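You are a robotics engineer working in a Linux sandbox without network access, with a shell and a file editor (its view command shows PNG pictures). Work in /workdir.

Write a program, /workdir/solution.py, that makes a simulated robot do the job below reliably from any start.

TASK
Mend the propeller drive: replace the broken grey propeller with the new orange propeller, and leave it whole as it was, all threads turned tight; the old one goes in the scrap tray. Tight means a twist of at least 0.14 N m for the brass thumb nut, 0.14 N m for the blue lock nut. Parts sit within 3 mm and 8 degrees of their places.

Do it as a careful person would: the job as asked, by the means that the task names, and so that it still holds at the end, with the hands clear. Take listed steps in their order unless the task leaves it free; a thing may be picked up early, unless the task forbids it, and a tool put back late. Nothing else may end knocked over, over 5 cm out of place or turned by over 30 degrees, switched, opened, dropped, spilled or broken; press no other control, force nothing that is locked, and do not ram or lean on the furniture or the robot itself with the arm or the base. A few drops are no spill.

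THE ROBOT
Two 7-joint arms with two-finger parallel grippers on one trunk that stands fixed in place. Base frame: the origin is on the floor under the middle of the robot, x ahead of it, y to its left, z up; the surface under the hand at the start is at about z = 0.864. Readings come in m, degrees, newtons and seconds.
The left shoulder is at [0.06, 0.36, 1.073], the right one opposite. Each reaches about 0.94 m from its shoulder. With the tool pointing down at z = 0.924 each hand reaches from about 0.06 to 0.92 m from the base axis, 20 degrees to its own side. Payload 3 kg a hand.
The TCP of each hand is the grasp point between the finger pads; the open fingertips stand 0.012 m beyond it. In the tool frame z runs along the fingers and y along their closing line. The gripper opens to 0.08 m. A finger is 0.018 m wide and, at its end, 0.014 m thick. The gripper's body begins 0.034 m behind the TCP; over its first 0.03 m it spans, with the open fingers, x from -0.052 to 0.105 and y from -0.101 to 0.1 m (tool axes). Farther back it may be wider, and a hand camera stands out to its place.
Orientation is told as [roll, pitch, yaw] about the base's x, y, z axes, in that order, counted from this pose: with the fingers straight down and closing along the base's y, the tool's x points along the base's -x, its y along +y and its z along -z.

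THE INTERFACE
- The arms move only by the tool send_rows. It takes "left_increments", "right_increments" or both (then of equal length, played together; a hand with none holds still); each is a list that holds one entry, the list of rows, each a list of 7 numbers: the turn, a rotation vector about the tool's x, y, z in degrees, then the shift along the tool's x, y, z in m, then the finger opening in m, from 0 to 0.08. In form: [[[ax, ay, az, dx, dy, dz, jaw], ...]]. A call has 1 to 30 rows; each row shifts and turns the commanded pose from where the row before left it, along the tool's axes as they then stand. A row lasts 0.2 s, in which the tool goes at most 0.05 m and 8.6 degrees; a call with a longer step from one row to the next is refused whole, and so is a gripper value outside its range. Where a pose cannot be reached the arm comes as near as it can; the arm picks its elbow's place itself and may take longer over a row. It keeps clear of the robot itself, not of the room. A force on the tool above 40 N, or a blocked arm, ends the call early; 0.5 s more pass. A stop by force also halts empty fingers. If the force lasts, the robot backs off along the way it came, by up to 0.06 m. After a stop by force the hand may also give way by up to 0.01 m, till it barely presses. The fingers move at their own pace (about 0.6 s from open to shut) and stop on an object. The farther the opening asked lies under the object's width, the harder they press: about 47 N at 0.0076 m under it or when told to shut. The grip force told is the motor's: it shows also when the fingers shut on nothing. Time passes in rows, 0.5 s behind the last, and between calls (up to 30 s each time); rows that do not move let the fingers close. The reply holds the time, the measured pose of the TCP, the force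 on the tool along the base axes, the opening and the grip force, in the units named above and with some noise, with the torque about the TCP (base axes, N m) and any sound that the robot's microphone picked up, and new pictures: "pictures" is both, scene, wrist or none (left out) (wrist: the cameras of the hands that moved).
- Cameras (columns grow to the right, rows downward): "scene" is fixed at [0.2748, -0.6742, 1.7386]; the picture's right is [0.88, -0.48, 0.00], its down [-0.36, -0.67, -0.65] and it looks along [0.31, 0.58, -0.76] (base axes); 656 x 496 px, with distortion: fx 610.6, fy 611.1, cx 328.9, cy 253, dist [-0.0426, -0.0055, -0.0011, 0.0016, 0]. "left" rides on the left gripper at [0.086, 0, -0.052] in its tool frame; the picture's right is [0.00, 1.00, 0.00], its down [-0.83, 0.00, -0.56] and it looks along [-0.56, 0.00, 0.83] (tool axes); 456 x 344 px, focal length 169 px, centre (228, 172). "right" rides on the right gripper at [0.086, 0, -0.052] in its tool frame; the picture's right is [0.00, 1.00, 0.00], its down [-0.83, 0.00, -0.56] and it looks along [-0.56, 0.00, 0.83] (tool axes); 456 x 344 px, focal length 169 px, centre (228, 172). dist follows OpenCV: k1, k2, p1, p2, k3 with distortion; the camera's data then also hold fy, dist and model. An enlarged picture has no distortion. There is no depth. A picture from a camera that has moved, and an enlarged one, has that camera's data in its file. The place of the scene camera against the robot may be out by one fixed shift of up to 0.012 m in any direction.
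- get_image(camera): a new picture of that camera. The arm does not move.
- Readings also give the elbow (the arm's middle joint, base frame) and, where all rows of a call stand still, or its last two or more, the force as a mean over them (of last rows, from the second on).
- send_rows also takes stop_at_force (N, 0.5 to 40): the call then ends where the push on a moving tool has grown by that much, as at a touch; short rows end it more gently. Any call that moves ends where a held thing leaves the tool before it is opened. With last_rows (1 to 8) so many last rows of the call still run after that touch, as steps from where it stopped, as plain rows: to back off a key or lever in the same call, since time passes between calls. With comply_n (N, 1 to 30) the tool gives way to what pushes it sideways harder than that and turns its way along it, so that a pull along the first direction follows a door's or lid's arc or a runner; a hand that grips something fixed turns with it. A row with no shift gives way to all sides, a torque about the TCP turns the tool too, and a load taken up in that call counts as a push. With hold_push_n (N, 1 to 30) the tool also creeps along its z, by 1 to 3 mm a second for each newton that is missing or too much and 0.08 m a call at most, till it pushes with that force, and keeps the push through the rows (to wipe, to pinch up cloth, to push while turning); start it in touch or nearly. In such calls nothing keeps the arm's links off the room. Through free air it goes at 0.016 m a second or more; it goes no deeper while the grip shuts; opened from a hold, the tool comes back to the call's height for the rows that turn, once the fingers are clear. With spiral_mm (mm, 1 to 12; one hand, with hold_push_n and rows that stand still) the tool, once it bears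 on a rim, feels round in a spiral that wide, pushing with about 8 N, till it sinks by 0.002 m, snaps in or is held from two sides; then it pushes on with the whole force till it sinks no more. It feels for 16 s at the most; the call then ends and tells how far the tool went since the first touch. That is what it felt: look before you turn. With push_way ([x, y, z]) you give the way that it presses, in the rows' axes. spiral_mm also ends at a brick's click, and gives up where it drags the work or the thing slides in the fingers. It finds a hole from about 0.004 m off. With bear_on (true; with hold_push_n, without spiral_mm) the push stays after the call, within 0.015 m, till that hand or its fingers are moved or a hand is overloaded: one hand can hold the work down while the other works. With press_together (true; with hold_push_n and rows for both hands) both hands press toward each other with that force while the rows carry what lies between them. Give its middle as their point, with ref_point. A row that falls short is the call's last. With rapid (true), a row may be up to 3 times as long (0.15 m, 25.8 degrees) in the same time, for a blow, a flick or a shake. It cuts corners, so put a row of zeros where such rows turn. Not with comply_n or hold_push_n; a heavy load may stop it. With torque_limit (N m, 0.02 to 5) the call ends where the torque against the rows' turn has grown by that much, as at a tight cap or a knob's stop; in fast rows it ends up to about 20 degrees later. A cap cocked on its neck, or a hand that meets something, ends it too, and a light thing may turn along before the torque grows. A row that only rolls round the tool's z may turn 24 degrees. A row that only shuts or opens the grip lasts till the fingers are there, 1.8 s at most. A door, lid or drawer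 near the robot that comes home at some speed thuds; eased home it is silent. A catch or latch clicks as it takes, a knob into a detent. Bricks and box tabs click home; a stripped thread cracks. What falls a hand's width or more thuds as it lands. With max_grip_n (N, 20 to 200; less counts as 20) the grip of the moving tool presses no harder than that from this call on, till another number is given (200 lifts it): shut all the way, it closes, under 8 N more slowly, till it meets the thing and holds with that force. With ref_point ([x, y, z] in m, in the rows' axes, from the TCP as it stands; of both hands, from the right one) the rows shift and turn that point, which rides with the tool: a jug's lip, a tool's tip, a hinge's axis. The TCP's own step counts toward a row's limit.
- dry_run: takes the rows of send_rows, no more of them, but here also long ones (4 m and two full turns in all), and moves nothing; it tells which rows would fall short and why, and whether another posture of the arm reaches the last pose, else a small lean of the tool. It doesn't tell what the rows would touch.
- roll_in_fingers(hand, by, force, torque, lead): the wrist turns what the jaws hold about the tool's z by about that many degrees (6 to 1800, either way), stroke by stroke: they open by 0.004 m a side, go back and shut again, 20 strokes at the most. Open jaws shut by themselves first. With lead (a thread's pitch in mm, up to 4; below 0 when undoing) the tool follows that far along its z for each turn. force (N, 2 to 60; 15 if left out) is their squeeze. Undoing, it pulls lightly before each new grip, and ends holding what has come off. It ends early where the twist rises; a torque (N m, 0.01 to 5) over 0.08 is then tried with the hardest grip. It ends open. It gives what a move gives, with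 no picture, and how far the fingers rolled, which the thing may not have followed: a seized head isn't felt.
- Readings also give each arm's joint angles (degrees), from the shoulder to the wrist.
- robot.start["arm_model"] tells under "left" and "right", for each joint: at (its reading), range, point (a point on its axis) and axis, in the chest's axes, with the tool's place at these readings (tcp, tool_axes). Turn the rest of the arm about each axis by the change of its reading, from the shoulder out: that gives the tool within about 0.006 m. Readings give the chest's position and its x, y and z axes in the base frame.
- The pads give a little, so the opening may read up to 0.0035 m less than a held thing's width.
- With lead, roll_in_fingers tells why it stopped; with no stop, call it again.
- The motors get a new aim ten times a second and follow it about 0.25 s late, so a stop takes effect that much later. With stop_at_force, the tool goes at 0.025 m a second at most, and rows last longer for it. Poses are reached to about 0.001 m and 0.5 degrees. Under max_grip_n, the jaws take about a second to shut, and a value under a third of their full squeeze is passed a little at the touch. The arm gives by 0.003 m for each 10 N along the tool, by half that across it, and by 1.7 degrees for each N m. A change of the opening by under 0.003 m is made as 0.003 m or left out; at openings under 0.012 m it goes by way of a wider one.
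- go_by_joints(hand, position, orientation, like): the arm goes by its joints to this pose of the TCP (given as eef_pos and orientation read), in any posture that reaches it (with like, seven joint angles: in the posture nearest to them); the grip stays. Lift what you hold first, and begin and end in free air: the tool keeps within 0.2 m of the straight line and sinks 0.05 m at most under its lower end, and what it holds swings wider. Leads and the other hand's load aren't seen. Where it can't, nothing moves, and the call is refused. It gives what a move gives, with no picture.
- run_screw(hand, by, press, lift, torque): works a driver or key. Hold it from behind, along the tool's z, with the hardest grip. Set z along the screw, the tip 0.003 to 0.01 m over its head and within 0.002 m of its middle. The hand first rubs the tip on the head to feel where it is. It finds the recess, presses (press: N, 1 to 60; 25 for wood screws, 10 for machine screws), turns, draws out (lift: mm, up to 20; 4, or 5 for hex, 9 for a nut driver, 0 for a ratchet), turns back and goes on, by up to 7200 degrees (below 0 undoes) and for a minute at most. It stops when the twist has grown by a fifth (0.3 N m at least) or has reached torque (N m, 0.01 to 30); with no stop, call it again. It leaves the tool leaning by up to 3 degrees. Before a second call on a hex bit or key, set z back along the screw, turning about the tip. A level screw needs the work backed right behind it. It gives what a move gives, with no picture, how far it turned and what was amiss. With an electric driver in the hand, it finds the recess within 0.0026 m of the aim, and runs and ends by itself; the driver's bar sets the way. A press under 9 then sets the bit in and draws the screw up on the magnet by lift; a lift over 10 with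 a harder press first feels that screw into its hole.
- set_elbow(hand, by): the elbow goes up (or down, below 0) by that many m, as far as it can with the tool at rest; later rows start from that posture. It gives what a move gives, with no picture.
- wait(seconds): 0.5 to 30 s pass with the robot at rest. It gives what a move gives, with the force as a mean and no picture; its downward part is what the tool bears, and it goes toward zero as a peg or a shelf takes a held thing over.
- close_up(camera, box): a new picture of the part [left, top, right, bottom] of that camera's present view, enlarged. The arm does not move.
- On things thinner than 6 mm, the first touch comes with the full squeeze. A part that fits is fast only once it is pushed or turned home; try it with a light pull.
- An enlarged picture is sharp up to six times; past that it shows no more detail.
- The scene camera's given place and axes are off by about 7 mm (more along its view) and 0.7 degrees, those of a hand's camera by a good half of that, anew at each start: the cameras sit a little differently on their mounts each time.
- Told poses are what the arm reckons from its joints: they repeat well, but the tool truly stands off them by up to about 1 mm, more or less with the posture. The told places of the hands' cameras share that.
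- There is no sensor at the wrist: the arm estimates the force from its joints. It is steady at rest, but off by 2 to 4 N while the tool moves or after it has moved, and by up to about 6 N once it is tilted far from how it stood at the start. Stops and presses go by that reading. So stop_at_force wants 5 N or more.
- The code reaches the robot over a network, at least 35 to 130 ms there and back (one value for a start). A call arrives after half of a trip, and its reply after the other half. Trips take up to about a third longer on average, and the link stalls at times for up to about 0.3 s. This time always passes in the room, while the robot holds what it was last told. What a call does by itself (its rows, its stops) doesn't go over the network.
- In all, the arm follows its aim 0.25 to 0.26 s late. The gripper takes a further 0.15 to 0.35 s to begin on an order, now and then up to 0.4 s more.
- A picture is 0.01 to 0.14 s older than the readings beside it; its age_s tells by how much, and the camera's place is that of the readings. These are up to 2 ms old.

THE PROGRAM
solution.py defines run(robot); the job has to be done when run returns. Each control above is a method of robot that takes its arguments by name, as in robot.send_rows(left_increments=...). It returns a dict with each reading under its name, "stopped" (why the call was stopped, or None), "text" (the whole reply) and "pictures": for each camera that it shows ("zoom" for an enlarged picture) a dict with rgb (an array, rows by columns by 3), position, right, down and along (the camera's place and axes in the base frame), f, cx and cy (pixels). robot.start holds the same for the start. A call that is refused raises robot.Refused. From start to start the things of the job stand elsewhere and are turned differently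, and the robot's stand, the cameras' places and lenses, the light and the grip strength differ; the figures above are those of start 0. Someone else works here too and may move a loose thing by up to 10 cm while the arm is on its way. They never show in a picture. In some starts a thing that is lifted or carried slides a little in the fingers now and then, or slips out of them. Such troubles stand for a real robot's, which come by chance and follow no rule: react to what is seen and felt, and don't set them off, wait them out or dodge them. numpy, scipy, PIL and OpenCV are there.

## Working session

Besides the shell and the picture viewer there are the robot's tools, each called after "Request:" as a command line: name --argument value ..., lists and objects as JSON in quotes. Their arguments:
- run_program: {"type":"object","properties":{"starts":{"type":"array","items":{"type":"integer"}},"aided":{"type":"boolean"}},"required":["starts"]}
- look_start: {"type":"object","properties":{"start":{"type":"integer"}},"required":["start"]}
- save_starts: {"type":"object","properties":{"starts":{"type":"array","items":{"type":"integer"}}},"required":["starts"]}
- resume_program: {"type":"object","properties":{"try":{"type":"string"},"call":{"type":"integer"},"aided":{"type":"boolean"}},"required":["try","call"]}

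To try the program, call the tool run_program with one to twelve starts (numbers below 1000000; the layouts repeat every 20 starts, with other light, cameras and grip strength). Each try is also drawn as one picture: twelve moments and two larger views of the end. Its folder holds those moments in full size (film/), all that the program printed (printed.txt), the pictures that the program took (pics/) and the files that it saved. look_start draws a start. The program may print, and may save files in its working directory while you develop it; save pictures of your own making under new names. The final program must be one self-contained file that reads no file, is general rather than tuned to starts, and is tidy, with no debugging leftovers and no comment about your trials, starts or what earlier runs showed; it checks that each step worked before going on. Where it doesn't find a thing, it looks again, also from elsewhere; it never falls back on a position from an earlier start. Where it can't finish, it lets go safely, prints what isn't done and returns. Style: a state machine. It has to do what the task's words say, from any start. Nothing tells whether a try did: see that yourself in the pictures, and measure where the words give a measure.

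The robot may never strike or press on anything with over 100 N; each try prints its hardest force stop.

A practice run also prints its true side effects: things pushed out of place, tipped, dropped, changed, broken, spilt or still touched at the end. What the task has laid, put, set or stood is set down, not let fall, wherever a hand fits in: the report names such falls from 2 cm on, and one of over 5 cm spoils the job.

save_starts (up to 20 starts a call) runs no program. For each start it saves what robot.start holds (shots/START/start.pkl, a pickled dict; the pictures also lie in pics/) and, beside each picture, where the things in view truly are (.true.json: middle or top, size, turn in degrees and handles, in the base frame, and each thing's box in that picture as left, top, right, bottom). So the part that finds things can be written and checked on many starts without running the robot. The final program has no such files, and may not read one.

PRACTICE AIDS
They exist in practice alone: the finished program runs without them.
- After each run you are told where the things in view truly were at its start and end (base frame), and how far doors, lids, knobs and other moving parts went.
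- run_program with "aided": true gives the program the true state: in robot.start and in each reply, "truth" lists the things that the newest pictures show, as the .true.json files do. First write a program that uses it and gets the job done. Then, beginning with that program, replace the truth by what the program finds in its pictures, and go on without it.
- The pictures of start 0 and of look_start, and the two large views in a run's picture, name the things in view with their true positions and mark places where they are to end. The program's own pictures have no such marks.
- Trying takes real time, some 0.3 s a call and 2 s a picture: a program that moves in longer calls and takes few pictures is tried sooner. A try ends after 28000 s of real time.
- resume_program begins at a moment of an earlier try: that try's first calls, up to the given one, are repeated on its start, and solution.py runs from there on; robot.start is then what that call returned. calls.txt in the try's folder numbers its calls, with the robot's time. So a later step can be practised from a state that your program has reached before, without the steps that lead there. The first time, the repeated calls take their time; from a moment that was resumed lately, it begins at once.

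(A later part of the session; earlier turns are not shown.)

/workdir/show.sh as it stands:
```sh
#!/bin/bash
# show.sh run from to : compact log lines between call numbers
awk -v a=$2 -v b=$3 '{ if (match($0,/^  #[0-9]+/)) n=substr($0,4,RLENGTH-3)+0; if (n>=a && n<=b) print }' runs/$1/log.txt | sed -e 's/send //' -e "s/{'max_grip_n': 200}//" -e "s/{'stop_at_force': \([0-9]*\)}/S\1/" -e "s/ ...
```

Request:
run_program --starts '[24,25,26,27,28,29,30,31]' --aided true

```text
start 24: the program ran to its end; ended at 827 s after 469 calls; force stops 0; side effects: none; picture: runs/024_start24/film.png
truly, at the start (base frame, m): new orange propeller middle [0.63, -0.28, 0.89], turned -90.0 degrees; spinner cone middle [0.675, 0.02, 1.013], turned -90.0 degrees; broken grey propeller middle [0.675, 0.039, 0.982], turned -90.0 degrees; scrap tray top [0.645, 0.36, 0.868], turned -90.0 degrees; scrap tray middle [0.645, 0.36, 0.875], turned -90.0 degrees
truly, at the end (base frame, m): new orange propeller middle [0.675, 0.02, 0.982], turned -91.0 degrees; propeller washer middle [0.675, 0.02, 0.991], turned -89.0 degrees; brass thumb nut middle [0.675, 0.02, 0.999], turned 52.0 degrees; blue lock nut middle [0.675, 0.02, 1.01], turned 48.0 degrees; spinner cone middle [0.673, 0.018, 1.013], turned -89.0 degrees; broken grey propeller middle [0.646, 0.38, 0.874], turned -90.0 degrees; scrap tray top [0.645, 0.36, 0.868], turned -90.0 degrees; scrap tray middle [0.645, 0.36, 0.875], turned -90.0 degrees; propeller leaflet middle [0.785, -0.324, 0.997], turned -85.0 degrees
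truly, parts that move: upper right workbench drawer slides from 0 (shut) to 300 (open) mm: 0 at the start, 0 to 0 on the way, 0 at the end; lower right workbench drawer slides from 0 (shut) to 300 (open) mm: 0 at the start, 0 to 0 on the way, 0 at the end; vice jaw slides from 0 (shut) to 80 (open) mm: 0 at the start, 0 to 0 on the way, 0 at the end; upper left workbench drawer slides from 0 (shut) to 300 (open) mm: 0 at the start, 0 to 0 on the way, 0 at the end; vice handle turns from 0 (shut) to 7200 (open) degrees: 0 at the start, 0 to 0 on the way, 0 at the end; lower left workbench drawer slides from 0 (shut) to 300 (open) mm: 0 at the start, 0 to 0 on the way, 0 at the end
PARK: the brass thumb nut slipped out of the fingers
MOUNT: the spinner cone slipped out of the fingers
The propeller is replaced.

start 25: the program ran to its end; ended at 968 s after 529 calls; force stops 1, the hardest at 59 N; side effects: none; picture: runs/024_start25/film.png
truly, at the start (base frame, m): new orange propeller middle [0.63, -0.33, 0.89], turned -90.0 degrees; spinner cone middle [0.675, -0.03, 1.013], turned -90.0 degrees; broken grey propeller middle [0.675, -0.012, 0.982], turned -90.0 degrees; scrap tray top [0.645, 0.31, 0.868], turned -90.0 degrees; propeller leaflet middle [0.794, -0.39, 0.997], turned -85.0 degrees; scrap tray middle [0.645, 0.31, 0.875], turned -90.0 degrees
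truly, at the end (base frame, m): new orange propeller middle [0.63, -0.33, 0.89], turned -90.0 degrees; propeller washer middle [0.675, -0.03, 0.991], turned -90.0 degrees; brass thumb nut middle [0.675, -0.03, 0.999], turned -90.0 degrees; blue lock nut middle [0.675, -0.03, 1.01], turned -90.0 degrees; spinner cone middle [0.642, 0.28, 0.892], turned -115.0 degrees; broken grey propeller middle [0.675, -0.012, 0.982], turned -90.0 degrees; scrap tray top [0.645, 0.31, 0.868], turned -90.0 degrees; scrap tray middle [0.645, 0.31, 0.875], turned -90.0 degrees
truly, parts that move: upper right workbench drawer slides from 0 (shut) to 300 (open) mm: 0 at the start, 0 to 0 on the way, 0 at the end; lower right workbench drawer slides from 0 (shut) to 300 (open) mm: 0 at the start, 0 to 0 on the way, 0 at the end; upper left workbench drawer slides from 0 (shut) to 300 (open) mm: 0 at the start, 0 to 0 on the way, 0 at the end; lower left workbench drawer slides from 0 (shut) to 300 (open) mm: 0 at the start, 0 to 0 on the way, 0 at the end
PARK: the spinner cone slipped out of the fingers
PICK_UP: the right arm was stopped: stopped in row 3 (right hand): the force on the tool passed its limit at 59 N (the readings are from after the stop); the commanded pose is now the measured one
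PICK_UP: the spinner cone is not found from close by
PICK_UP: the spinner cone is not found from close by
PICK_UP: the spinner cone is not found from close by
PICK_UP: the spinner cone is not found from close by
PICK_UP: the spinner cone is not found from close by
PICK_UP: the spinner cone is not found from close by
PICK_UP: the spinner cone is not found from close by
Not done: take off the spinner cone; take off the blue lock nut; take off the brass thumb nut; take off the washer; scrap the old propeller; fit the new propeller; fit the washer; fit the brass thumb nut; fit the blue lock nut; fit the spinner cone

start 26: the program ran to its end; ended at 766 s after 471 calls; force stops 0; side effects: broken propeller was dropped, not set down; picture: runs/024_start26/film.png
truly, at the start (base frame, m): new orange propeller middle [0.63, -0.28, 0.89], turned -90.0 degrees; spinner cone middle [0.675, 0.02, 1.013], turned -90.0 degrees; broken grey propeller middle [0.675, 0.039, 0.982], turned -90.0 degrees; scrap tray top [0.645, 0.36, 0.868], turned -90.0 degrees; scrap tray middle [0.645, 0.36, 0.875], turned -90.0 degrees
truly, at the end (base frame, m): new orange propeller middle [0.63, -0.28, 0.89], turned -90.0 degrees; propeller washer middle [0.76, 0.287, 0.866], turned -90.0 degrees; brass thumb nut middle [0.76, 0.371, 0.869], turned 57.0 degrees; blue lock nut middle [0.768, 0.451, 0.869], turned 53.0 degrees; spinner cone middle [0.661, 0.66, 0.901], turned -90.0 degrees; broken grey propeller middle [0.657, 0.207, 0.887], turned -41.0 degrees; scrap tray top [0.645, 0.36, 0.868], turned -90.0 degrees; scrap tray middle [0.645, 0.36, 0.875], turned -90.0 degrees; propeller leaflet middle [0.814, -0.323, 0.997], turned -84.0 degrees
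truly, parts that move: upper right workbench drawer slides from 0 (shut) to 300 (open) mm: 0 at the start, 0 to 0 on the way, 0 at the end; lower right workbench drawer slides from 0 (shut) to 300 (open) mm: 0 at the start, 0 to 0 on the way, 0 at the end; vice jaw slides from 0 (shut) to 80 (open) mm: 0 at the start, 0 to 0 on the way, 0 at the end; upper left workbench drawer slides from 0 (shut) to 300 (open) mm: 0 at the start, 0 to 0 on the way, 0 at the end; lower left workbench drawer slides from 0 (shut) to 300 (open) mm: 0 at the start, 0 to 0 on the way, 0 at the end; vice handle turns from 0 (shut) to 7200 (open) degrees: 0 at the start, 0 to 0 on the way, 0 at the end
PARK: the washer slipped out of the fingers
SCRAP: the old propeller slipped out of the fingers
PICK_UP: the left arm does not reach its aim
PICK_UP: the left arm does not reach its aim
RECOVER: the left arm does not reach its aim
RECOVER: the left arm does not reach its aim
RECOVER: the left arm does not reach its aim
RECOVER: the left arm does not reach its aim
RECOVER: the left arm does not reach its aim
RECOVER: the left arm does not reach its aim
Not done: scrap the old propeller; fit the new propeller; fit the washer; fit the brass thumb nut; fit the blue lock nut; fit the spinner cone

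start 27: the program ran to its end; ended at 838 s after 513 calls; force stops 0; side effects: none; picture: runs/024_start27/film.png
truly, at the start (base frame, m): new orange propeller middle [0.63, -0.28, 0.89], turned -90.0 degrees; spinner cone middle [0.675, 0.02, 1.013], turned -90.0 degrees; broken grey propeller middle [0.675, 0.038, 0.982], turned -90.0 degrees; scrap tray top [0.645, 0.36, 0.868], turned -90.0 degrees; scrap tray middle [0.645, 0.36, 0.875], turned -90.0 degrees; propeller leaflet middle [0.793, -0.307, 0.997], turned -83.0 degrees
truly, at the end (base frame, m): new orange propeller middle [0.675, 0.02, 0.982], turned -90.0 degrees; propeller washer middle [0.675, 0.02, 0.991], turned -120.0 degrees; brass thumb nut middle [0.675, 0.02, 0.999], turned 46.0 degrees; blue lock nut middle [0.675, 0.02, 1.01], turned 7.0 degrees; spinner cone middle [0.675, 0.02, 1.013], turned -91.0 degrees; broken grey propeller middle [0.645, 0.379, 0.874], turned -91.0 degrees; scrap tray top [0.645, 0.36, 0.868], turned -90.0 degrees; scrap tray middle [0.645, 0.36, 0.875], turned -90.0 degrees; propeller leaflet middle [0.793, -0.307, 0.997], turned -83.0 degrees
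truly, parts that move: upper right workbench drawer slides from 0 (shut) to 300 (open) mm: 0 at the start, 0 to 0 on the way, 0 at the end; lower right workbench drawer slides from 0 (shut) to 300 (open) mm: 0 at the start, 0 to 0 on the way, 0 at the end; vice jaw slides from 0 (shut) to 80 (open) mm: 0 at the start, 0 to 0 on the way, 0 at the end; upper left workbench drawer slides from 0 (shut) to 300 (open) mm: 0 at the start, 0 to 0 on the way, 0 at the end; lower left workbench drawer slides from 0 (shut) to 300 (open) mm: 0 at the start, 0 to 0 on the way, 0 at the end; vice handle turns from 0 (shut) to 7200 (open) degrees: 0 at the start, 0 to 0 on the way, 0 at the end
MOUNT: the washer slipped out of the fingers
PICK_UP: the hand met something on its way to the washer
MOUNT: the blue lock nut slipped out of the fingers
The propeller is replaced.

start 28: the program ran to its end; ended at 1994 s after 1271 calls; force stops 0; side effects: spinner cone on the floor; picture: runs/024_start28/film.png
truly, at the start (base frame, m): new orange propeller middle [0.63, -0.28, 0.89], turned -90.0 degrees; spinner cone middle [0.675, 0.02, 1.013], turned -90.0 degrees; broken grey propeller middle [0.675, 0.039, 0.982], turned -90.0 degrees; scrap tray top [0.645, 0.36, 0.868], turned -90.0 degrees
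truly, at the end (base frame, m): new orange propeller middle [0.675, 0.02, 0.982], turned -90.0 degrees; propeller washer middle [0.675, 0.02, 0.991], turned -80.0 degrees; brass thumb nut middle [0.675, 0.02, 0.999], turned 31.0 degrees; blue lock nut middle [0.675, 0.02, 1.01], turned 50.0 degrees; spinner cone middle [0.39, 0.25, 0.024], turned -83.0 degrees; broken grey propeller middle [0.644, 0.376, 0.874], turned -90.0 degrees; scrap tray top [0.645, 0.36, 0.868], turned -90.0 degrees; scrap tray middle [0.645, 0.36, 0.875], turned -90.0 degrees; propeller leaflet middle [0.841, -0.297, 0.997], turned -96.0 degrees
truly, parts that move: upper right workbench drawer slides from 0 (shut) to 300 (open) mm: 0 at the start, 0 to 0 on the way, 0 at the end; lower right workbench drawer slides from 0 (shut) to 300 (open) mm: 0 at the start, 0 to 0 on the way, 0 at the end; vice jaw slides from 0 (shut) to 80 (open) mm: 0 at the start, 0 to 0 on the way, 0 at the end; upper left workbench drawer slides from 0 (shut) to 300 (open) mm: 0 at the start, 0 to 0 on the way, 0 at the end; lower left workbench drawer slides from 0 (shut) to 300 (open) mm: 0 at the start, 0 to 0 on the way, 0 at the end; vice handle turns from 0 (shut) to 7200 (open) degrees: 0 at the start, 0 to 0 on the way, 0 at the end
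PARK: the brass thumb nut slipped out of the fingers
PICK_UP: the fingers missed the brass thumb nut
MOUNT: the new propeller slipped out of the fingers
MOUNT: the blue lock nut slipped out of the fingers
MOUNT: the spinner cone slipped out of the fingers
PICK_UP: the spinner cone is not found from close by
PICK_UP: the spinner cone is not found from close by
PICK_UP: the spinner cone is not found from close by
PICK_UP: the spinner cone is not found from close by
PICK_UP: the spinner cone is nowhere in sight
PICK_UP: the spinner cone is not found from close by
PICK_UP: the spinner cone is not found from close by
PICK_UP: the spinner cone is not found from close by
Not done: fit the spinner cone

start 29: the program ran to its end; ended at 1396 s after 875 calls; force stops 1, the hardest at 40 N; side effects: none; picture: runs/024_start29/film.png
truly, at the start (base frame, m): new orange propeller middle [0.63, -0.28, 0.89], turned -90.0 degrees; spinner cone middle [0.675, 0.02, 1.013], turned -90.0 degrees; broken grey propeller middle [0.675, 0.038, 0.982], turned -90.0 degrees; scrap tray top [0.645, 0.36, 0.868], turned -90.0 degrees; propeller leaflet middle [0.791, -0.315, 0.997], turned -84.0 degrees
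truly, at the end (base frame, m): new orange propeller middle [0.63, -0.28, 0.89], turned -90.0 degrees; spinner cone middle [0.675, 0.02, 1.014], turned -90.0 degrees; broken grey propeller middle [0.675, 0.038, 0.982], turned -90.0 degrees; scrap tray top [0.645, 0.36, 0.868], turned -90.0 degrees; scrap tray middle [0.645, 0.36, 0.875], turned -90.0 degrees; propeller leaflet middle [0.839, -0.301, 0.997], turned -98.0 degrees
truly, parts that move: upper right workbench drawer slides from 0 (shut) to 300 (open) mm: 0 at the start, 0 to 0 on the way, 0 at the end; lower right workbench drawer slides from 0 (shut) to 300 (open) mm: 0 at the start, 0 to 0 on the way, 0 at the end; upper left workbench drawer slides from 0 (shut) to 300 (open) mm: 0 at the start, 0 to 0 on the way, 0 at the end; lower left workbench drawer slides from 0 (shut) to 300 (open) mm: 0 at the start, 0 to 0 on the way, 0 at the end; vice jaw slides from 0 (shut) to 80 (open) mm: 0 at the start, 0 to 0 on the way, 0 at the end
PARK: the spinner cone slipped out of the fingers
PICK_UP: the spinner cone is not found from close by
PICK_UP: the spinner cone is not found from close by
PICK_UP: the right arm was stopped: stopped in row 2 (right hand): the force on the tool passed its limit at 40 N (the readings are from after the stop); the commanded pose is now the measured one
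PICK_UP: the spinner cone is not found from close by
PICK_UP: the spinner cone is not found from close by
PICK_UP: the spinner cone is not found from close by
PICK_UP: the spinner cone is not found from close by
PICK_UP: the spinner cone is not found from close by
Not done: take off the spinner cone; take off the blue lock nut; take off the brass thumb nut; take off the washer; scrap the old propeller; fit the new propeller; fit the washer; fit the brass thumb nut; fit the blue lock nut; fit the spinner cone

start 30: the program ran to its end; ended at 184 s after 133 calls; force stops 9, the hardest at 46 N; side effects: none; picture: runs/024_start30/film.png
truly, at the start (base frame, m): new orange propeller middle [0.63, -0.28, 0.89], turned -90.0 degrees; spinner cone middle [0.675, 0.02, 1.013], turned -90.0 degrees; broken grey propeller middle [0.675, 0.038, 0.982], turned -90.0 degrees; scrap tray top [0.645, 0.36, 0.868], turned -90.0 degrees
truly, at the end (base frame, m): new orange propeller middle [0.63, -0.28, 0.89], turned -90.0 degrees; propeller washer middle [0.675, 0.02, 0.991], turned -90.0 degrees; brass thumb nut middle [0.675, 0.02, 0.999], turned -90.0 degrees; blue lock nut middle [0.675, 0.02, 1.01], turned -90.0 degrees; spinner cone middle [0.564, -0.416, 0.888], turned 73.0 degrees; broken grey propeller middle [0.675, 0.038, 0.982], turned -90.0 degrees; scrap tray top [0.645, 0.36, 0.868], turned -90.0 degrees; scrap tray middle [0.645, 0.36, 0.875], turned -90.0 degrees; propeller leaflet middle [0.809, -0.35, 0.997], turned -95.0 degrees
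truly, parts that move: upper right workbench drawer slides from 0 (shut) to 300 (open) mm: 0 at the start, 0 to 0 on the way, 0 at the end; lower right workbench drawer slides from 0 (shut) to 300 (open) mm: 0 at the start, 0 to 0 on the way, 0 at the end
PARK: the spinner cone slipped out of the fingers
PARK: the right arm was stopped: stopped in row 8 (right hand): the force on the tool passed its limit at 40 N (the readings are from after the stop); the commanded pose is now the measured one
PARK: the right arm was stopped: stopped in row 1 (right hand): the force on the tool passed its limit at 45 N (the readings are from after the stop); the commanded pose is now the measured one
PARK: the right arm was stopped: stopped in row 1 (right hand): the force on the tool passed its limit at 45 N (the readings are from after the stop); the commanded pose is now the measured one
PARK: the right arm was stopped: stopped in row 1 (right hand): the force on the tool passed its limit at 46 N (the readings are from after the stop); the commanded pose is now the measured one
PARK: the right arm was stopped: stopped in row 1 (right hand): the force on the tool passed its limit at 46 N (the readings are from after the stop); the commanded pose is now the measured one
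PARK: the right arm was stopped: stopped in row 1 (right hand): the force on the tool passed its limit at 46 N (the readings are from after the stop); the commanded pose is now the measured one
PARK: the right arm was stopped: stopped in row 1 (right hand): the force on the tool passed its limit at 46 N (the readings are from after the stop); the commanded pose is now the measured one
PARK: the right arm was stopped: stopped in row 1 (right hand): the force on the tool passed its limit at 46 N (the readings are from after the stop); the commanded pose is now the measured one
Not done: take off the spinner cone; take off the blue lock nut; take off the brass thumb nut; take off the washer; scrap the old propeller; fit the new propeller; fit the washer; fit the brass thumb nut; fit the blue lock nut; fit the spinner cone
GIVE_UP: the right arm was stopped: stopped in row 1 (right hand): the force on the tool passed its limit at 46 N (the readings are from after the stop); the commanded pose is now the measured one

start 31: the program ran to its end; ended at 779 s after 474 calls; force stops 0; side effects: broken propeller was dropped, not set down; picture: runs/024_start31/film.png
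truly, at the start (base frame, m): new orange propeller middle [0.63, -0.28, 0.89], turned -90.0 degrees; spinner cone middle [0.675, 0.02, 1.013], turned -90.0 degrees; broken grey propeller middle [0.675, 0.038, 0.982], turned -90.0 degrees; scrap tray top [0.645, 0.36, 0.868], turned -90.0 degrees
truly, at the end (base frame, m): new orange propeller middle [0.63, -0.28, 0.89], turned -90.0 degrees; propeller washer middle [0.748, 0.292, 0.866], turned -75.0 degrees; brass thumb nut middle [0.748, 0.372, 0.869], turned 53.0 degrees; blue lock nut middle [0.757, 0.452, 0.869], turned 52.0 degrees; spinner cone middle [0.659, 0.66, 0.901], turned -90.0 degrees; broken grey propeller middle [0.65, 0.302, 0.88], turned -88.0 degrees; scrap tray top [0.645, 0.36, 0.868], turned -90.0 degrees; scrap tray middle [0.645, 0.36, 0.875], turned -90.0 degrees; propeller leaflet middle [0.801, -0.314, 0.997], turned -98.0 degrees
truly, parts that move: upper right workbench drawer slides from 0 (shut) to 300 (open) mm: 0 at the start, 0 to 0 on the way, 0 at the end; lower right workbench drawer slides from 0 (shut) to 300 (open) mm: 0 at the start, 0 to 0 on the way, 0 at the end; vice jaw slides from 0 (shut) to 80 (open) mm: 0 at the start, 0 to 0 on the way, 0 at the end; upper left workbench drawer slides from 0 (shut) to 300 (open) mm: 0 at the start, 0 to 0 on the way, 0 at the end; lower left workbench drawer slides from 0 (shut) to 300 (open) mm: 0 at the start, 0 to 0 on the way, 0 at the end; vice handle turns from 0 (shut) to 7200 (open) degrees: 0 at the start, 0 to 0 on the way, 0 at the end
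PARK: the washer slipped out of the fingers
PICK_UP: the hand met something on its way to the washer
SCRAP: the old propeller slipped out of the fingers
PICK_UP: the old propeller is nowhere in sight
RECOVER: the old propeller is nowhere in sight
RECOVER: the old propeller is nowhere in sight
RECOVER: the old propeller is nowhere in sight
RECOVER: the old propeller is nowhere in sight
RECOVER: the old propeller is nowhere in sight
RECOVER: the old propeller is nowhere in sight
RECOVER: the old propeller is nowhere in sight
Not done: scrap the old propeller; fit the new propeller; fit the washer; fit the brass thumb nut; fit the blue lock nut; fit the spinner cone
```

```bash
cd /workdir && ./show.sh 024_start24 446 470 190; echo; grep -h -B3 -A3 "snap" runs/023_start2[01]/log.txt | cut -c1-170
```

```text
#446 t789 l n13 p[0.6597,0.6606,0.9085] o[-0.2,0.1,-89.7] F[-1.5,-0.4,-0.5] w0.0798 g0 J-116 S5 
#447 t791 l n6 p[0.6594,0.6606,0.9046] o[-0.2,0.1,-89.7] F[-0.3,-0.4,1.3] w0.0798 g0 J-116 S5 ['row 6: TOUCH']
#448 t792 l n4 p[0.6595,0.6607,0.9043] o[-0.2,0.1,-89.7] F[0.0,0.5,1.4] w0.0798 g0 J-116 S5 ['row 3: TOUCH']
#449 t794 l n1 p[0.6597,0.6606,0.9047] o[0.2,0.1,-89.8] F[0.3,-0.2,3.2] w0.0494 g42 J-117  
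#450 t796 l n4 p[0.6593,0.6602,0.9283] o[0.1,0.0,-89.7] F[-1.3,-0.4,0.8] w0.0494 g42 J-116  
TRUE cone [0.658,0.66,0.925] -90.0 0
STATE mount spinner cone call 450
#451 t800 l n20 p[0.675,0.0198,1.097] o[0.2,-0.1,-90.7] F[-1.1,0.1,-1.6] w0.0494 g43 J-57  
TRUE cone [0.674,0.02,1.093] -90.0 0
INJECTED DROP spinner cone
#452 t802 l n2 p[0.6748,0.0195,1.0825] o[0.2,-0.1,-90.7] F[-1.5,0.2,1.0] w0.0574 g0 J-57  
TRUE cone [0.673,0.017,1.013] -89.0 0
#453 t803 l n1 p[0.6748,0.0195,1.0825] o[0.2,-0.1,-90.7] F[-1.7,0.1,1.0] w0.0000 g34 J-57  
SETBACK the spinner cone slipped out of the fingers
STATE recover spinner cone call 453
#454 t805 l n1 p[0.6748,0.0195,1.0825] o[0.2,-0.1,-90.7] F[-1.6,0.3,1.3] w0.0798 g0 J-57  
#455 t806 r n1 p[0.5005,-0.3397,1.2237] o[0.1,0.2,-0.2] F[0.4,2.1,-1.1] w0.0445 g0 J13  
#456 t806 l n1 p[0.6748,0.0195,1.0825] o[0.2,-0.1,-90.7] F[-1.7,-0.1,1.3] w0.0798 g0 J-57  
#457 t807 l n1 p[0.6748,0.0195,1.0825] o[0.2,-0.1,-90.7] F[-1.6,0.2,1.2] w0.0798 g0 J-57  
#458 t808 l n1 p[0.6748,0.0195,1.0825] o[0.2,-0.1,-90.7] F[-1.5,0.1,1.2] w0.0798 g0 J-57  
#459 t814 l n30 p[0.6754,0.0193,1.0227] o[0.2,-0.1,-90.7] F[-1.7,-0.9,-0.2] w0.0798 g0 J-56 S5 
#460 t816 l n7 p[0.6749,0.0193,1.017] o[0.2,-0.1,-90.7] F[-0.8,-0.2,-0.1] w0.0798 g0 J-56 S5 ['row 6: TOUCH']
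#461 t817 l n4 p[0.6749,0.0191,1.0169] o[0.2,-0.1,-90.7] F[-0.5,-0.2,0.0] w0.0798 g0 J-56 S5 ['row 3: TOUCH']
TOP spinner cone 1.0509 seated 1.0509 shaft [0.6753 0.0197 0.976 ]
STATE seat spinner cone call 461
#462 t818 l n1 p[0.6749,0.0191,1.0169] o[0.2,-0.1,-90.7] F[-0.4,-0.4,-0.2] w0.0798 g0 J-56  
#463 t819 l n1 p[0.675,0.0191,1.0169] o[0.2,-0.1,-90.7] F[-0.3,-0.4,-0.3] w0.0798 g0 J-56  
#464 t820 l n4 p[0.6754,0.0194,1.0169] o[0.2,-0.1,-90.7] F[0.1,-0.7,-0.6] w0.0798 g0 J-56 S5 ['row 3: TOUCH']
TRUE cone [0.673,0.018,1.013] -89.0 0
#465 t821 l n4 p[0.6755,0.0192,1.0169] o[0.2,-0.1,-90.7] F[1.0,-0.9,-0.7] w0.0798 g0 J-56 S5 ['row 3: TOUCH']
TOP spinner cone 1.0509 seated 1.0509 shaft [0.6753 0.0197 0.976 ]
STATE next_step spinner cone call 465
STATE clear spinner cone call 465
#466 t823 l n3 p[0.675,0.0191,1.102] o[-0.1,0.0,-90.7] F[-1.4,0.2,-0.1] w0.0798 g0 J-57  
#467 t824 l n4 p[0.6751,0.0193,1.1029] o[0.0,-0.1,0.5] F[-0.5,0.1,0.2] w0.0798 g0 J31  
#468 t826 l n9 p[0.4996,0.3391,1.2236] o[-0.1,-0.3,-0.1] F[-1.2,0.1,0.3] w0.0798 g0 J5  
#469 t827 r n1 p[0.5005,-0.3399,1.2237] o[0.1,0.2,-0.2] F[-1.4,2.9,-1.0] w0.0445 g0 J13  
lens [array([ 5.1, 0.6,-5.5]),array([-3.7, 3.5, 1.7])]

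        TRUE cone [0.676, 0.019, 1.014] -90.0 0
  #494 t846 send l n1 p[0.6755, 0.0199, 1.0166] o[0.2, -0.2, -90.6] F[-6.2, 5.2, 18.9] w0.0541 g42 J14/32/20/84/-11/66/-56  
  #495 t846 send l n1 p[0.6756, 0.0199, 1.0165] o[0.2, -0.2, -90.6] F[-6.9, 5.3, 22.1] w0.0541 g42 J14/32/20/84/-11/66/-56  
  #496 t847 send l n1 p[0.6748, 0.0207, 1.0158] o[0.3, -0.2, -90.6] F[-7.0, 6.7, 23.6] w0.0541 g42 J14/32/20/84/-11/66/-56  ['heard: snap']
        TRUE cone [0.675, 0.02, 1.013] -90.0 0
  #497 t848 send l n4 p[0.6748, 0.0207, 1.0158] o[0.2, -0.1, -90.6] F[-3.0, 3.3, 0.8] w0.0541 g41 J14/31/20/84/-11/66/-56  
  #498 t850 send l n1 p[0.6752, 0.0204, 1.0167] o[-0.1, 0.3, -90.6] F[-2.3, 3.0, 0.1] w0.0801 g0 J14/32/20/83/-11/67/-56  
--
  #443 t759 send l n1 p[0.6754, 0.0195, 1.0175] o[0.2, -0.1, -89.5] F[-0.3, 0.8, 14.1] w0.0541 g36 J14/32/19/84/-11/66/-55  
  #444 t760 send l n1 p[0.6755, 0.0194, 1.0174] o[0.2, -0.1, -89.5] F[-0.9, 1.3, 17.4] w0.0541 g36 J14/32/19/84/-11/66/-55  
  #445 t761 send l n1 p[0.6755, 0.0193, 1.0173] o[0.3, -0.1, -89.5] F[-1.7, 1.7, 20.8] w0.0541 g36 J14/32/19/84/-11/66/-55  
  #446 t762 send l n1 p[0.6753, 0.0194, 1.0161] o[0.2, -0.1, -89.5] F[-3.5, 3.0, 22.6] w0.0541 g36 J14/32/19/84/-11/66/-55  ['heard: snap']
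        TRUE cone [0.675, 0.02, 1.013] -90.0 0
  #447 t763 send l n4 p[0.6753, 0.0194, 1.0161] o[0.1, 0.1, -89.5] F[-0.7, 1.2, 1.5] w0.0541 g36 J14/32/19/84/-11/67/-55  
  #448 t764 send l n1 p[0.6753, 0.0194, 1.0161] o[0.1, 0.1, -89.5] F[0.0, 0.7, 1.0] w0.0801 g0 J14/32/19/84/-11/67/-55  
```

```bash
cd /workdir && for s in 25 29 30; do echo "=== $s"; n=$(grep -n -m1 "SETBACK" runs/024_start$s/log.txt | cut -d: -f1); sed -n "$((n-9)),$((n+60))p" runs/024_start$s/log.txt | grep -v -E "send . n[0-9]+ .* g0 J[-0-9/]+ *$" | sed -e 's/, /,/g' -e 's# J[-0-9/]* # #' | cut -c1-150 | head -36; done
```

```text
=== 25
        TRUE cone [0.675,-0.03,1.014] -90.0 0
  #27 t41 send l n1 p[0.6754,-0.0308,1.0298] o[0.1,-0.2,-90.4] F[0.9,0.5,-0.4] w0.0483 g40  
        TRUE cone [0.676,-0.03,1.015] -90.0 0
  #28 t43 send l n7 p[0.6755,-0.0305,1.0962] o[0.1,-0.1,-90.4] F[1.1,0.5,0.1] w0.0479 g41  
        TRUE cone [0.676,-0.03,1.081] -90.0 0
STATE park spinner cone call 28
     POSTURE [0.668 0.612 0.904] [-90.   0.] room 0.107
  #29 t46 send l n20 p[0.6722,0.2682,1.0637] o[0.0,-0.2,-90.1] F[-0.1,-0.6,0.4] w0.0000 g30  ['heard: thud','stopped in row 9 (left hand): the held th
        TRUE cone [0.647,0.28,0.892] -106.0 106
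SETBACK the spinner cone slipped out of the fingers
STATE recover spinner cone call 29
        TRUE cone [0.642,0.28,0.892] -115.0 117
  #37 close_up left p008_recover_spinner
     LOCATE CONE_SHAPE [0.6655 0.1815 0.864 ] ang 0.0 col 0.52 edge 0.15
  #38 close_up left p009_recover_spinner
     LOCATE CONE_SHAPE [0.6677 0.1924 0.8538] ang 0.0 col 0.00 edge 0.32
     LYING [0.6571 0.2022 0.868 ] ang 89.5 col 0.00 edge 0.58 -> True True
STATE pick_up spinner cone call 38
  #40 close_up left p010_pick_up_spinner
     LOCATE CONE_SHAPE [0.6289 0.1956 0.8653] ang 0.0 col 0.00 edge 0.44
     LYING [0.6352 0.1974 0.868 ] ang 196.0 col 0.00 edge 0.50 -> False True
  #43 close_up left p011_pick_up_spinner
     LOCATE CONE_SHAPE [0.6977 0.0011 0.864 ] ang 0.0 col 0.48 edge 0.09
  #44 close_up left p012_pick_up_spinner
     LOCATE CONE_SHAPE [ 0.7207 -0.0302  0.8157] ang 0.0 col 0.70 edge 0.15
     LYING [0.6965 0.014  0.864 ] ang 172.5 col 0.58 edge 0.48 -> True True
  #47 close_up left p013_pick_up_spinner
     LOCATE CONE_SHAPE [0.7256 0.0232 0.847 ] ang 0.0 col 0.34 edge 0.14
     LYING [0.651 0.011 0.864] ang 0.5 col 0.33 edge 0.44 -> False True
  #51 close_up left p014_pick_up_spinner
        TRUE washer [0.675,-0.03,0.991] -90.0 0
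        TRUE brass [0.675,-0.03,0.999] -90.0 0
        TRUE blue [0.675,-0.03,1.01] -90.0 0
     LOCATE CONE_SHAPE [ 0.7042 -0.1455  0.864 ] ang 0.0 col 0.60 edge 0.13
  #52 close_up left p015_pick_up_spinner
     LOCATE CONE_SHAPE [ 0.6918 -0.0956  0.9265] ang 0.0 col 0.43 edge 0.24
=== 29
        TRUE cone [0.675,0.02,1.027] -90.0 0
  #27 t44 send l n7 p[0.6752,0.0211,1.0969] o[0.0,0.1,-90.1] F[-1.5,1.1,-1.2] w0.0541 g40  
        TRUE cone [0.675,0.02,1.094] -90.0 0
STATE park spinner cone call 27
     POSTURE [0.66  0.66  0.904] [-90.   0.] room 0.096
INJECTED DROP spinner cone
        TRUE cone [0.675,0.02,1.014] -90.0 0
  #29 t47 send l n1 p[0.674,0.0634,1.0968] o[0.0,0.1,-90.0] F[-1.7,0.5,1.2] w0.0000 g31  
SETBACK the spinner cone slipped out of the fingers
STATE recover spinner cone call 29
  #36 close_up left p008_recover_spinner
     LOCATE CONE_SHAPE [0.6617 0.2442 0.864 ] ang 0.0 col 0.60 edge 0.20
  #37 close_up left p009_recover_spinner
     LOCATE CONE_SHAPE [0.6696 0.2672 0.8453] ang 0.0 col 0.00 edge 0.32
     LYING [0.6567 0.242  0.868 ] ang 176.4 col 0.00 edge 0.56 -> False False
  #40 close_up left p010_recover_spinner
     LOCATE CONE_SHAPE [0.6484 0.0882 0.864 ] ang 0.0 col 0.41 edge 0.13
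  #41 close_up left p011_recover_spinner
     LOCATE CONE_SHAPE [0.6691 0.0925 0.9068] ang 0.0 col 0.33 edge 0.29
     LYING [0.6462 0.1019 0.864 ] ang -4.2 col 0.49 edge 0.53 -> True True
STATE pick_up spinner cone call 41
  #44 close_up left p012_pick_up_spinner
     LOCATE CONE_SHAPE [0.6275 0.1307 0.8982] ang 0.0 col 0.16 edge 0.18
     LYING [0.6422 0.122  0.864 ] ang 94.3 col 0.09 edge 0.34 -> False True
  #48 close_up left p013_pick_up_spinner
     LOCATE CONE_SHAPE [ 0.6945 -0.0022  0.864 ] ang 0.0 col 0.47 edge 0.20
  #49 close_up left p014_pick_up_spinner
     LOCATE CONE_SHAPE [0.6847 0.0035 0.9332] ang 0.0 col 0.63 edge 0.25
     LYING [ 0.6909 -0.0111  0.864 ] ang 270.4 col 0.45 edge 0.44 -> True True
  #52 close_up left p015_pick_up_spinner
     LOCATE CONE_SHAPE [ 0.7082 -0.0145  0.889 ] ang 0.0 col -0.04 edge 0.30
     LYING [ 0.7348 -0.0147  0.864 ] ang 207.6 col 0.49 edge 0.20 -> False True
  #57 close_up right p016_pick_up_spinner
     LOCATE CONE_SHAPE [0.7391 0.048  0.864 ] ang 0.0 col 0.53 edge 0.23
  #58 close_up right p017_pick_up_spinner
     LOCATE CONE_SHAPE [0.7043 0.0325 0.9266] ang 0.0 col 0.68 edge 0.29
=== 30
        TRUE cone [0.675,0.02,1.094] -90.0 0
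STATE park spinner cone call 27
     POSTURE [0.66  0.66  0.904] [-90.   0.] room 0.099
INJECTED DROP spinner cone
  #28 t44 send l n2 p[0.6743,0.0607,1.0972] o[0.1,0.0,-90.1] F[0.4,-1.0,-0.2] w0.0622 g0  ['heard: thud']
        TRUE new [0.63,-0.28,0.89] -86.0 0
        TRUE cone [0.669,-0.155,0.889] -144.0 115
  #29 t47 send l n1 p[0.6742,0.0622,1.0967] o[0.1,0.0,-90.1] F[0.4,-1.3,0.0] w0.0000 g31  
        TRUE cone [0.671,-0.155,0.889] -145.0 118
SETBACK the spinner cone slipped out of the fingers
STATE recover spinner cone call 29
  #36 close_up left p008_recover_spinner
        TRUE washer [0.675,0.02,0.991] -90.0 0
        TRUE brass [0.675,0.02,0.999] -90.0 0
        TRUE blue [0.675,0.02,1.01] -90.0 0
     LOCATE CONE_SHAPE [ 0.7043 -0.0915  0.864 ] ang 0.0 col 0.58 edge 0.13
  #37 close_up left p009_recover_spinner
     LOCATE CONE_SHAPE [ 0.7212 -0.1317  0.799 ] ang 0.0 col 0.58 edge 0.21
     LYING [ 0.7069 -0.0933  0.864 ] ang 308.4 col 0.81 edge 0.13 -> False False
  #40 close_up left p010_recover_spinner
     LOCATE CONE_SHAPE [0.6473 0.0877 0.864 ] ang 0.0 col 0.38 edge 0.15
  #41 close_up left p011_recover_spinner
     LOCATE CONE_SHAPE [0.6678 0.1057 0.9037] ang 0.0 col 0.39 edge 0.27
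     LYING [0.6466 0.0953 0.864 ] ang 1.0 col 0.47 edge 0.52 -> True True
STATE pick_up spinner cone call 41
  #44 close_up left p012_pick_up_spinner
     LOCATE CONE_SHAPE [0.6374 0.1088 0.8457] ang 0.0 col 0.17 edge 0.18
     LYING [0.6402 0.1211 0.864 ] ang 97.9 col 0.14 edge 0.33 -> False True
  #48 close_up left p013_pick_up_spinner
     LOCATE CONE_SHAPE [ 0.7033 -0.0989  0.864 ] ang 0.0 col 0.55 edge 0.10
  #49 close_up left p014_pick_up_spinner
     LOCATE CONE_SHAPE [ 0.7189 -0.134   0.8218] ang 0.0 col 0.55 edge 0.18
     LYING [ 0.7223 -0.1229  0.864 ] ang 131.0 col 0.60 edge 0.36 -> True True
  #53 close_up right p015_pick_up_spinner
     LOCATE CONE_SHAPE [ 0.7598 -0.1572  0.9024] ang 0.0 col 0.75 edge 0.13
     LYING [ 0.7645 -0.1559  0.864 ] ang 171.8 col 0.69 edge 0.22 -> False True
```

```bash
cd /workdir && echo snaps: $(grep -l "heard: snap" runs/0[12]*/log.txt | wc -l) of $(grep -l "STATE mount spinner" runs/0[12]*/log.txt | wc -l); for s in 25 29 30; do echo "=== $s"; n=$(grep -n -m1 "passed its limit" runs/024_start$s/log.txt | cut -d: -f1); sed -n "$((n-12)),$((n+6))p" runs/024_start$s/log.txt | sed -e 's/, /,/g' | cut -c1-150; done; for s in 28 29; do grep "TRUE leaf" runs/024_start$s/log.txt | head -5; done
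```

```text
snaps: 13 of 16
=== 25
     LOCATE CONE_SHAPE [ 0.719  -0.2525  0.8369] ang 0.0 col 0.31 edge 0.41
     LYING [ 0.7322 -0.2579  0.864 ] ang 199.9 col 0.28 edge 0.57 -> False True
  #63 t99 send r n3 p[0.7284,-0.2328,1.1441] o[-0.1,0.0,104.5] F[-1.3,-0.6,1.0] w0.0802 g0 J19/23/-11/76/4/81/-96  
  #64 t101 send r n5 p[0.7289,-0.2337,1.1446] o[0.0,-0.3,-0.4] F[-1.2,-1.7,-0.1] w0.0802 g0 J29/25/-25/76/10/81/6  
  #65 t102 send r n1 p[0.6891,-0.2331,1.1449] o[-0.1,-0.4,0.2] F[-0.2,-0.5,0.6] w0.0802 g0 J32/16/-25/88/7/77/7  
  #66 close_up right p019_pick_up_spinner
     LOCATE CONE_SHAPE [ 0.9435 -0.1643  0.864 ] ang 0.0 col 0.61 edge 0.09
  #67 close_up right p020_pick_up_spinner
     LOCATE CONE_SHAPE [ 1.0143 -0.1666  0.818 ] ang 0.0 col 0.45 edge 0.31
     LYING [ 0.9705 -0.1724  0.864 ] ang 185.9 col 0.43 edge 0.54 -> True True
  #68 t106 send r n3 p[0.8087,-0.2051,1.0838] o[-0.1,-0.4,0.1] F[-2.8,-2.5,5.2] w0.0802 g0 J21/49/-20/45/15/88/7  
        TRUE leaf [0.806,-0.388,0.997] -87.0 0
  #69 t108 send r n3 p[0.8207,-0.2071,1.0807] o[0.8,-3.3,-0.6] F[1.1,-1.7,7.3] w0.0802 g0 J21/48/-20/48/15/83/7  ['stops so far: 1,the hardest at 59 N
        TRUE leaf [0.868,-0.398,0.997] -72.0 0
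SETBACK the right arm was stopped: stopped in row 3 (right hand): the force on the tool passed its limit at 59 N (the readings are from after the stop
STATE recover spinner cone call 69
  #70 t108 send r n1 p[0.8208,-0.2074,1.081] o[0.6,-3.5,-0.5] F[0.1,-1.1,6.0] w0.0802 g0 J21/48/-20/48/15/83/7  ['stops so far: 1,the hardest at 59 N'
  #71 t109 send l n1 p[0.5003,0.34,1.2238] o[0.0,0.1,0.1] F[1.2,-0.1,0.4] w0.0802 g0 J4/-21/-1/118/-0/83/3  ['stops so far: 1,the hardest at 59 N']
  #72 t110 send r n1 p[0.8032,-0.2111,1.0966] o[-0.4,0.6,-0.5] F[-0.4,-0.8,0.4] w0.0802 g0 J20/48/-20/44/14/90/7  ['stops so far: 1,the hardest at 59 
=== 29
  #353 close_up left p153_pick_up_spinner
     LOCATE CONE_SHAPE [0.6507 0.4621 0.8936] ang 0.0 col 0.00 edge 0.38
     LYING [0.6499 0.4686 0.868 ] ang 270.3 col 0.00 edge 0.55 -> False True
  #354 t562 send l n5 p[0.5006,0.34,1.2242] o[-0.1,0.1,-0.1] F[0.0,0.6,-0.1] w0.0799 g0 J9/-21/-5/118/-2/83/4  
  #355 t564 send r n6 p[0.6902,-0.2126,1.1441] o[0.1,-0.2,0.0] F[0.4,-1.1,0.5] w0.0799 g0 J24/16/-12/87/4/77/11  
  #356 close_up right p154_pick_up_spinner
     LOCATE CONE_SHAPE [ 0.9373 -0.0229  0.864 ] ang 0.0 col 0.47 edge 0.22
  #357 close_up right p155_pick_up_spinner
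     LOCATE CONE_SHAPE [ 0.9983 -0.0058  0.8144] ang 0.0 col 0.40 edge 0.26
     LYING [ 0.9464 -0.0352  0.864 ] ang 200.9 col 0.49 edge 0.59 -> True True
  #358 t569 send r n4 p[0.7786,-0.0974,1.0833] o[0.1,-0.4,-0.2] F[-0.1,-3.4,4.9] w0.0799 g0 J24/47/-9/46/6/87/18  
        TRUE leaf [0.79,-0.313,0.997] -85.0 0
  #359 t570 send r n3 p[0.7865,-0.0955,1.0822] o[0.2,-3.1,-0.7] F[-1.5,-2.3,5.2] w0.0799 g0 J25/47/-9/48/6/83/19  ['stops so far: 1,the hardest at 40 
        TRUE leaf [0.791,-0.312,0.999] -85.0 1
SETBACK the right arm was stopped: stopped in row 2 (right hand): the force on the tool passed its limit at 40 N (the readings are from after the stop
STATE recover spinner cone call 359
  #360 t571 send r n1 p[0.7863,-0.0955,1.0822] o[0.2,-3.0,-0.7] F[-1.4,-2.2,5.5] w0.0799 g0 J25/47/-9/48/6/83/19  ['stops so far: 1,the hardest at 40 
  #361 t572 send l n1 p[0.5003,0.3395,1.2241] o[-0.1,0.1,-0.1] F[-0.4,0.5,-0.1] w0.0799 g0 J9/-21/-5/118/-2/83/4  ['stops so far: 1,the hardest at 40 
  #362 t573 send r n1 p[0.7773,-0.0973,1.0836] o[0.0,0.1,-0.4] F[4.4,-0.8,8.0] w0.0799 g0 J24/48/-9/45/6/88/18  ['stops so far: 1,the hardest at 40 N'
=== 30
        TRUE new [0.63,-0.28,0.89] -90.0 2
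        TRUE cone [0.67,-0.153,0.888] -145.0 118
  #67 t112 send r n4 p[0.6685,-0.1635,0.924] o[0.0,0.0,80.1] F[-0.6,1.7,0.5] w0.0518 g39 J35/26/-19/106/11/49/-69  
        TRUE new [0.63,-0.28,0.89] -90.0 0
        TRUE cone [0.671,-0.153,0.913] -145.0 118
STATE park spinner cone call 67
     POSTURE [ 0.624 -0.524  0.904] [ 90. -32.] room 0.146
  #68 t116 send r n18 p[0.6679,-0.1639,1.0977] o[0.0,-0.1,80.1] F[1.1,0.4,1.5] w0.0518 g39 J35/16/-19/95/6/70/-66  
        TRUE cone [0.67,-0.153,1.087] -145.0 118
  #69 t117 send r n1 p[0.668,-0.1638,1.0974] o[0.0,-0.1,80.1] F[1.1,0.6,1.5] w0.0518 g39 J35/16/-19/95/6/70/-66  
  #70 t118 send r n2 p[0.6688,-0.1642,1.0974] o[0.0,0.0,90.0] F[-0.4,-0.4,1.9] w0.0518 g40 J34/16/-18/95/5/70/-75  
        TRUE cone [0.669,-0.154,1.087] -135.0 118
  #71 t120 send r n8 p[0.6284,-0.4912,1.0981] o[0.0,0.2,90.1] F[0.2,4.4,1.1] w0.0518 g39 J14/6/-28/108/3/67/-105  ['stops so far: 1,the hardest at 40 
        TRUE cone [0.629,-0.48,1.087] -135.0 118
SETBACK the right arm was stopped: stopped in row 8 (right hand): the force on the tool passed its limit at 40 N (the readings are from after the stop
STATE recover spinner cone call 71
  #72 t121 send l n1 p[0.5009,0.3404,1.2238] o[0.0,0.0,-0.1] F[0.1,0.6,-0.4] w0.0799 g0 J-3/-21/5/119/2/83/1  ['stops so far: 1,the hardest at 40 N']
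        TRUE cone [0.628,-0.48,1.088] -135.0 118
STATE park spinner cone call 72
        TRUE leaf [0.814, -0.3, 0.997] -89.0 0
        TRUE leaf [0.841, -0.297, 0.997] -96.0 0
        TRUE leaf [0.791, -0.315, 0.997] -84.0 0
        TRUE leaf [0.79, -0.313, 0.997] -85.0 0
        TRUE leaf [0.791, -0.312, 0.999] -85.0 1
        TRUE leaf [0.788, -0.313, 0.997] -85.0 0
        TRUE leaf [0.793, -0.31, 0.997] -86.0 0
```

```bash
cd /workdir && for s in 26 31; do echo "=== $s"; n=$(grep -n -m1 "INJECTED DROP old" runs/024_start$s/log.txt | cut -d: -f1); sed -n "$((n)),$((n+75))p" runs/024_start$s/log.txt | grep -v -E "send . n[0-9]+ .* g0 J[-0-9/]+ *$" | sed -e 's/, /,/g' | cut -c1-290 | head -30; done
```

```text
=== 26
INJECTED DROP old propeller
        TRUE old [0.657,0.207,0.887] -41.0 40
  #226 t364 send l n1 p[0.6634,0.1469,1.0514] o[0.1,0.0,-90.4] F[-1.9,1.1,0.7] w0.0000 g25 J6/17/15/99/-5/64/-68  
SETBACK the old propeller slipped out of the fingers
STATE recover old propeller call 226
  #234 close_up left p016_recover_old
     LOCATE OLD_SHAPE [0.672  0.1944 0.864 ] ang 134.0 col 0.52 edge 0.41
STATE pick_up old propeller call 234
  #236 get_image left p017_pick_up_old
     LOCATE TRAY_SHAPE [0.6487 0.3584 0.864 ] ang 90.7 col 0.92 edge 0.59
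  #239 close_up left p018_pick_up_old
     LOCATE OLD_SHAPE [0.6824 0.1921 0.8555] ang 137.0 col 0.67 edge 0.41
  #242 close_up left p019_pick_up_old
     LOCATE OLD_SHAPE [0.6613 0.1976 0.8627] ang 145.7 col 0.30 edge 0.38
  #246 close_up left p020_pick_up_old
     LOCATE OLD_SHAPE [0.6724 0.1929 0.864 ] ang 136.3 col 0.53 edge 0.30
  #247 close_up left p021_pick_up_old
     LOCATE OLD_SHAPE [0.6804 0.3263 0.868 ] ang 85.9 col 0.00 edge 0.23
  #250 close_up left p022_pick_up_old
     LOCATE OLD_SHAPE [0.6669 0.1965 0.864 ] ang 143.8 col 0.41 edge 0.31
  #251 close_up left p023_pick_up_old
     LOCATE OLD_SHAPE [0.6791 0.232  0.868 ] ang 90.7 col 0.00 edge 0.24
  #254 close_up left p024_pick_up_old
     LOCATE OLD_SHAPE [0.6722 0.1877 0.864 ] ang 150.1 col 0.36 edge 0.32
  #255 close_up left p025_pick_up_old
     LOCATE OLD_SHAPE [0.6807 0.3586 0.868 ] ang 85.9 col 0.00 edge 0.27
  #258 close_up left p026_pick_up_old
     LOCATE OLD_SHAPE [0.6707 0.2033 0.864 ] ang 137.5 col 0.63 edge 0.32
  #261 close_up left p027_pick_up_old
     LOCATE OLD_SHAPE [0.6475 0.6467 0.864 ] ang 62.9 col 0.45 edge 0.06
=== 31
INJECTED DROP old propeller
  #246 t407 send l n8 p[0.6488,0.3174,1.0519] o[0.1,-0.2,-90.3] F[1.5,-0.9,-0.3] w0.0365 g0 J6/8/-2/111/1/61/-87  ['heard: thud']
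        TRUE old [0.65,0.302,0.88] -88.0 15
  #247 t409 send l n1 p[0.6488,0.3173,1.052] o[0.1,-0.2,-90.3] F[1.6,-0.9,-0.3] w0.0000 g27 J6/8/-2/111/1/61/-87  
SETBACK the old propeller slipped out of the fingers
STATE recover old propeller call 247
  #255 close_up left p019_recover_old
     LOCATE OLD_SHAPE [0.6743 0.2368 0.864 ] ang 66.9 col 0.43 edge 0.15
  #256 close_up left p020_recover_old
     LOCATE OLD_SHAPE [0.6521 0.2832 0.868 ] ang 92.0 col 0.00 edge 0.58
STATE pick_up old propeller call 256
  #258 get_image left p021_pick_up_old
     LOCATE TRAY_SHAPE [0.6459 0.3624 0.864 ] ang 89.5 col 0.96 edge 0.63
  #261 close_up left p022_pick_up_old
     LOCATE OLD_SHAPE [0.6535 0.2839 0.8716] ang 93.5 col 0.00 edge 0.57
  #264 close_up left p023_pick_up_old
     LOCATE OLD_SHAPE [0.6084 0.2269 0.864 ] ang 89.1 col 0.33 edge 0.19
  #265 close_up left p024_pick_up_old
     LOCATE OLD_SHAPE [0.652  0.2841 0.868 ] ang 92.1 col 0.00 edge 0.48
  #268 close_up left p025_pick_up_old
     LOCATE OLD_SHAPE [0.5396 0.0924 0.864 ] ang 92.7 col 0.34 edge 0.14
  #269 close_up left p026_pick_up_old
     LOCATE OLD_SHAPE [0.6481 0.2826 0.868 ] ang 91.2 col 0.00 edge 0.46
  #272 close_up left p027_pick_up_old
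     LOCATE OLD_SHAPE [0.678  0.2376 0.864 ] ang 89.3 col 0.33 edge 0.17
  #273 close_up left p028_pick_up_old
     LOCATE OLD_SHAPE [0.6511 0.2894 0.868 ] ang 93.0 col -0.00 edge 0.38
  #276 close_up left p029_pick_up_old
     LOCATE OLD_SHAPE [ 0.7071 -0.0268  0.864 ] ang 132.2 col 0.57 edge 0.06
  #279 close_up left p030_pick_up_old
```

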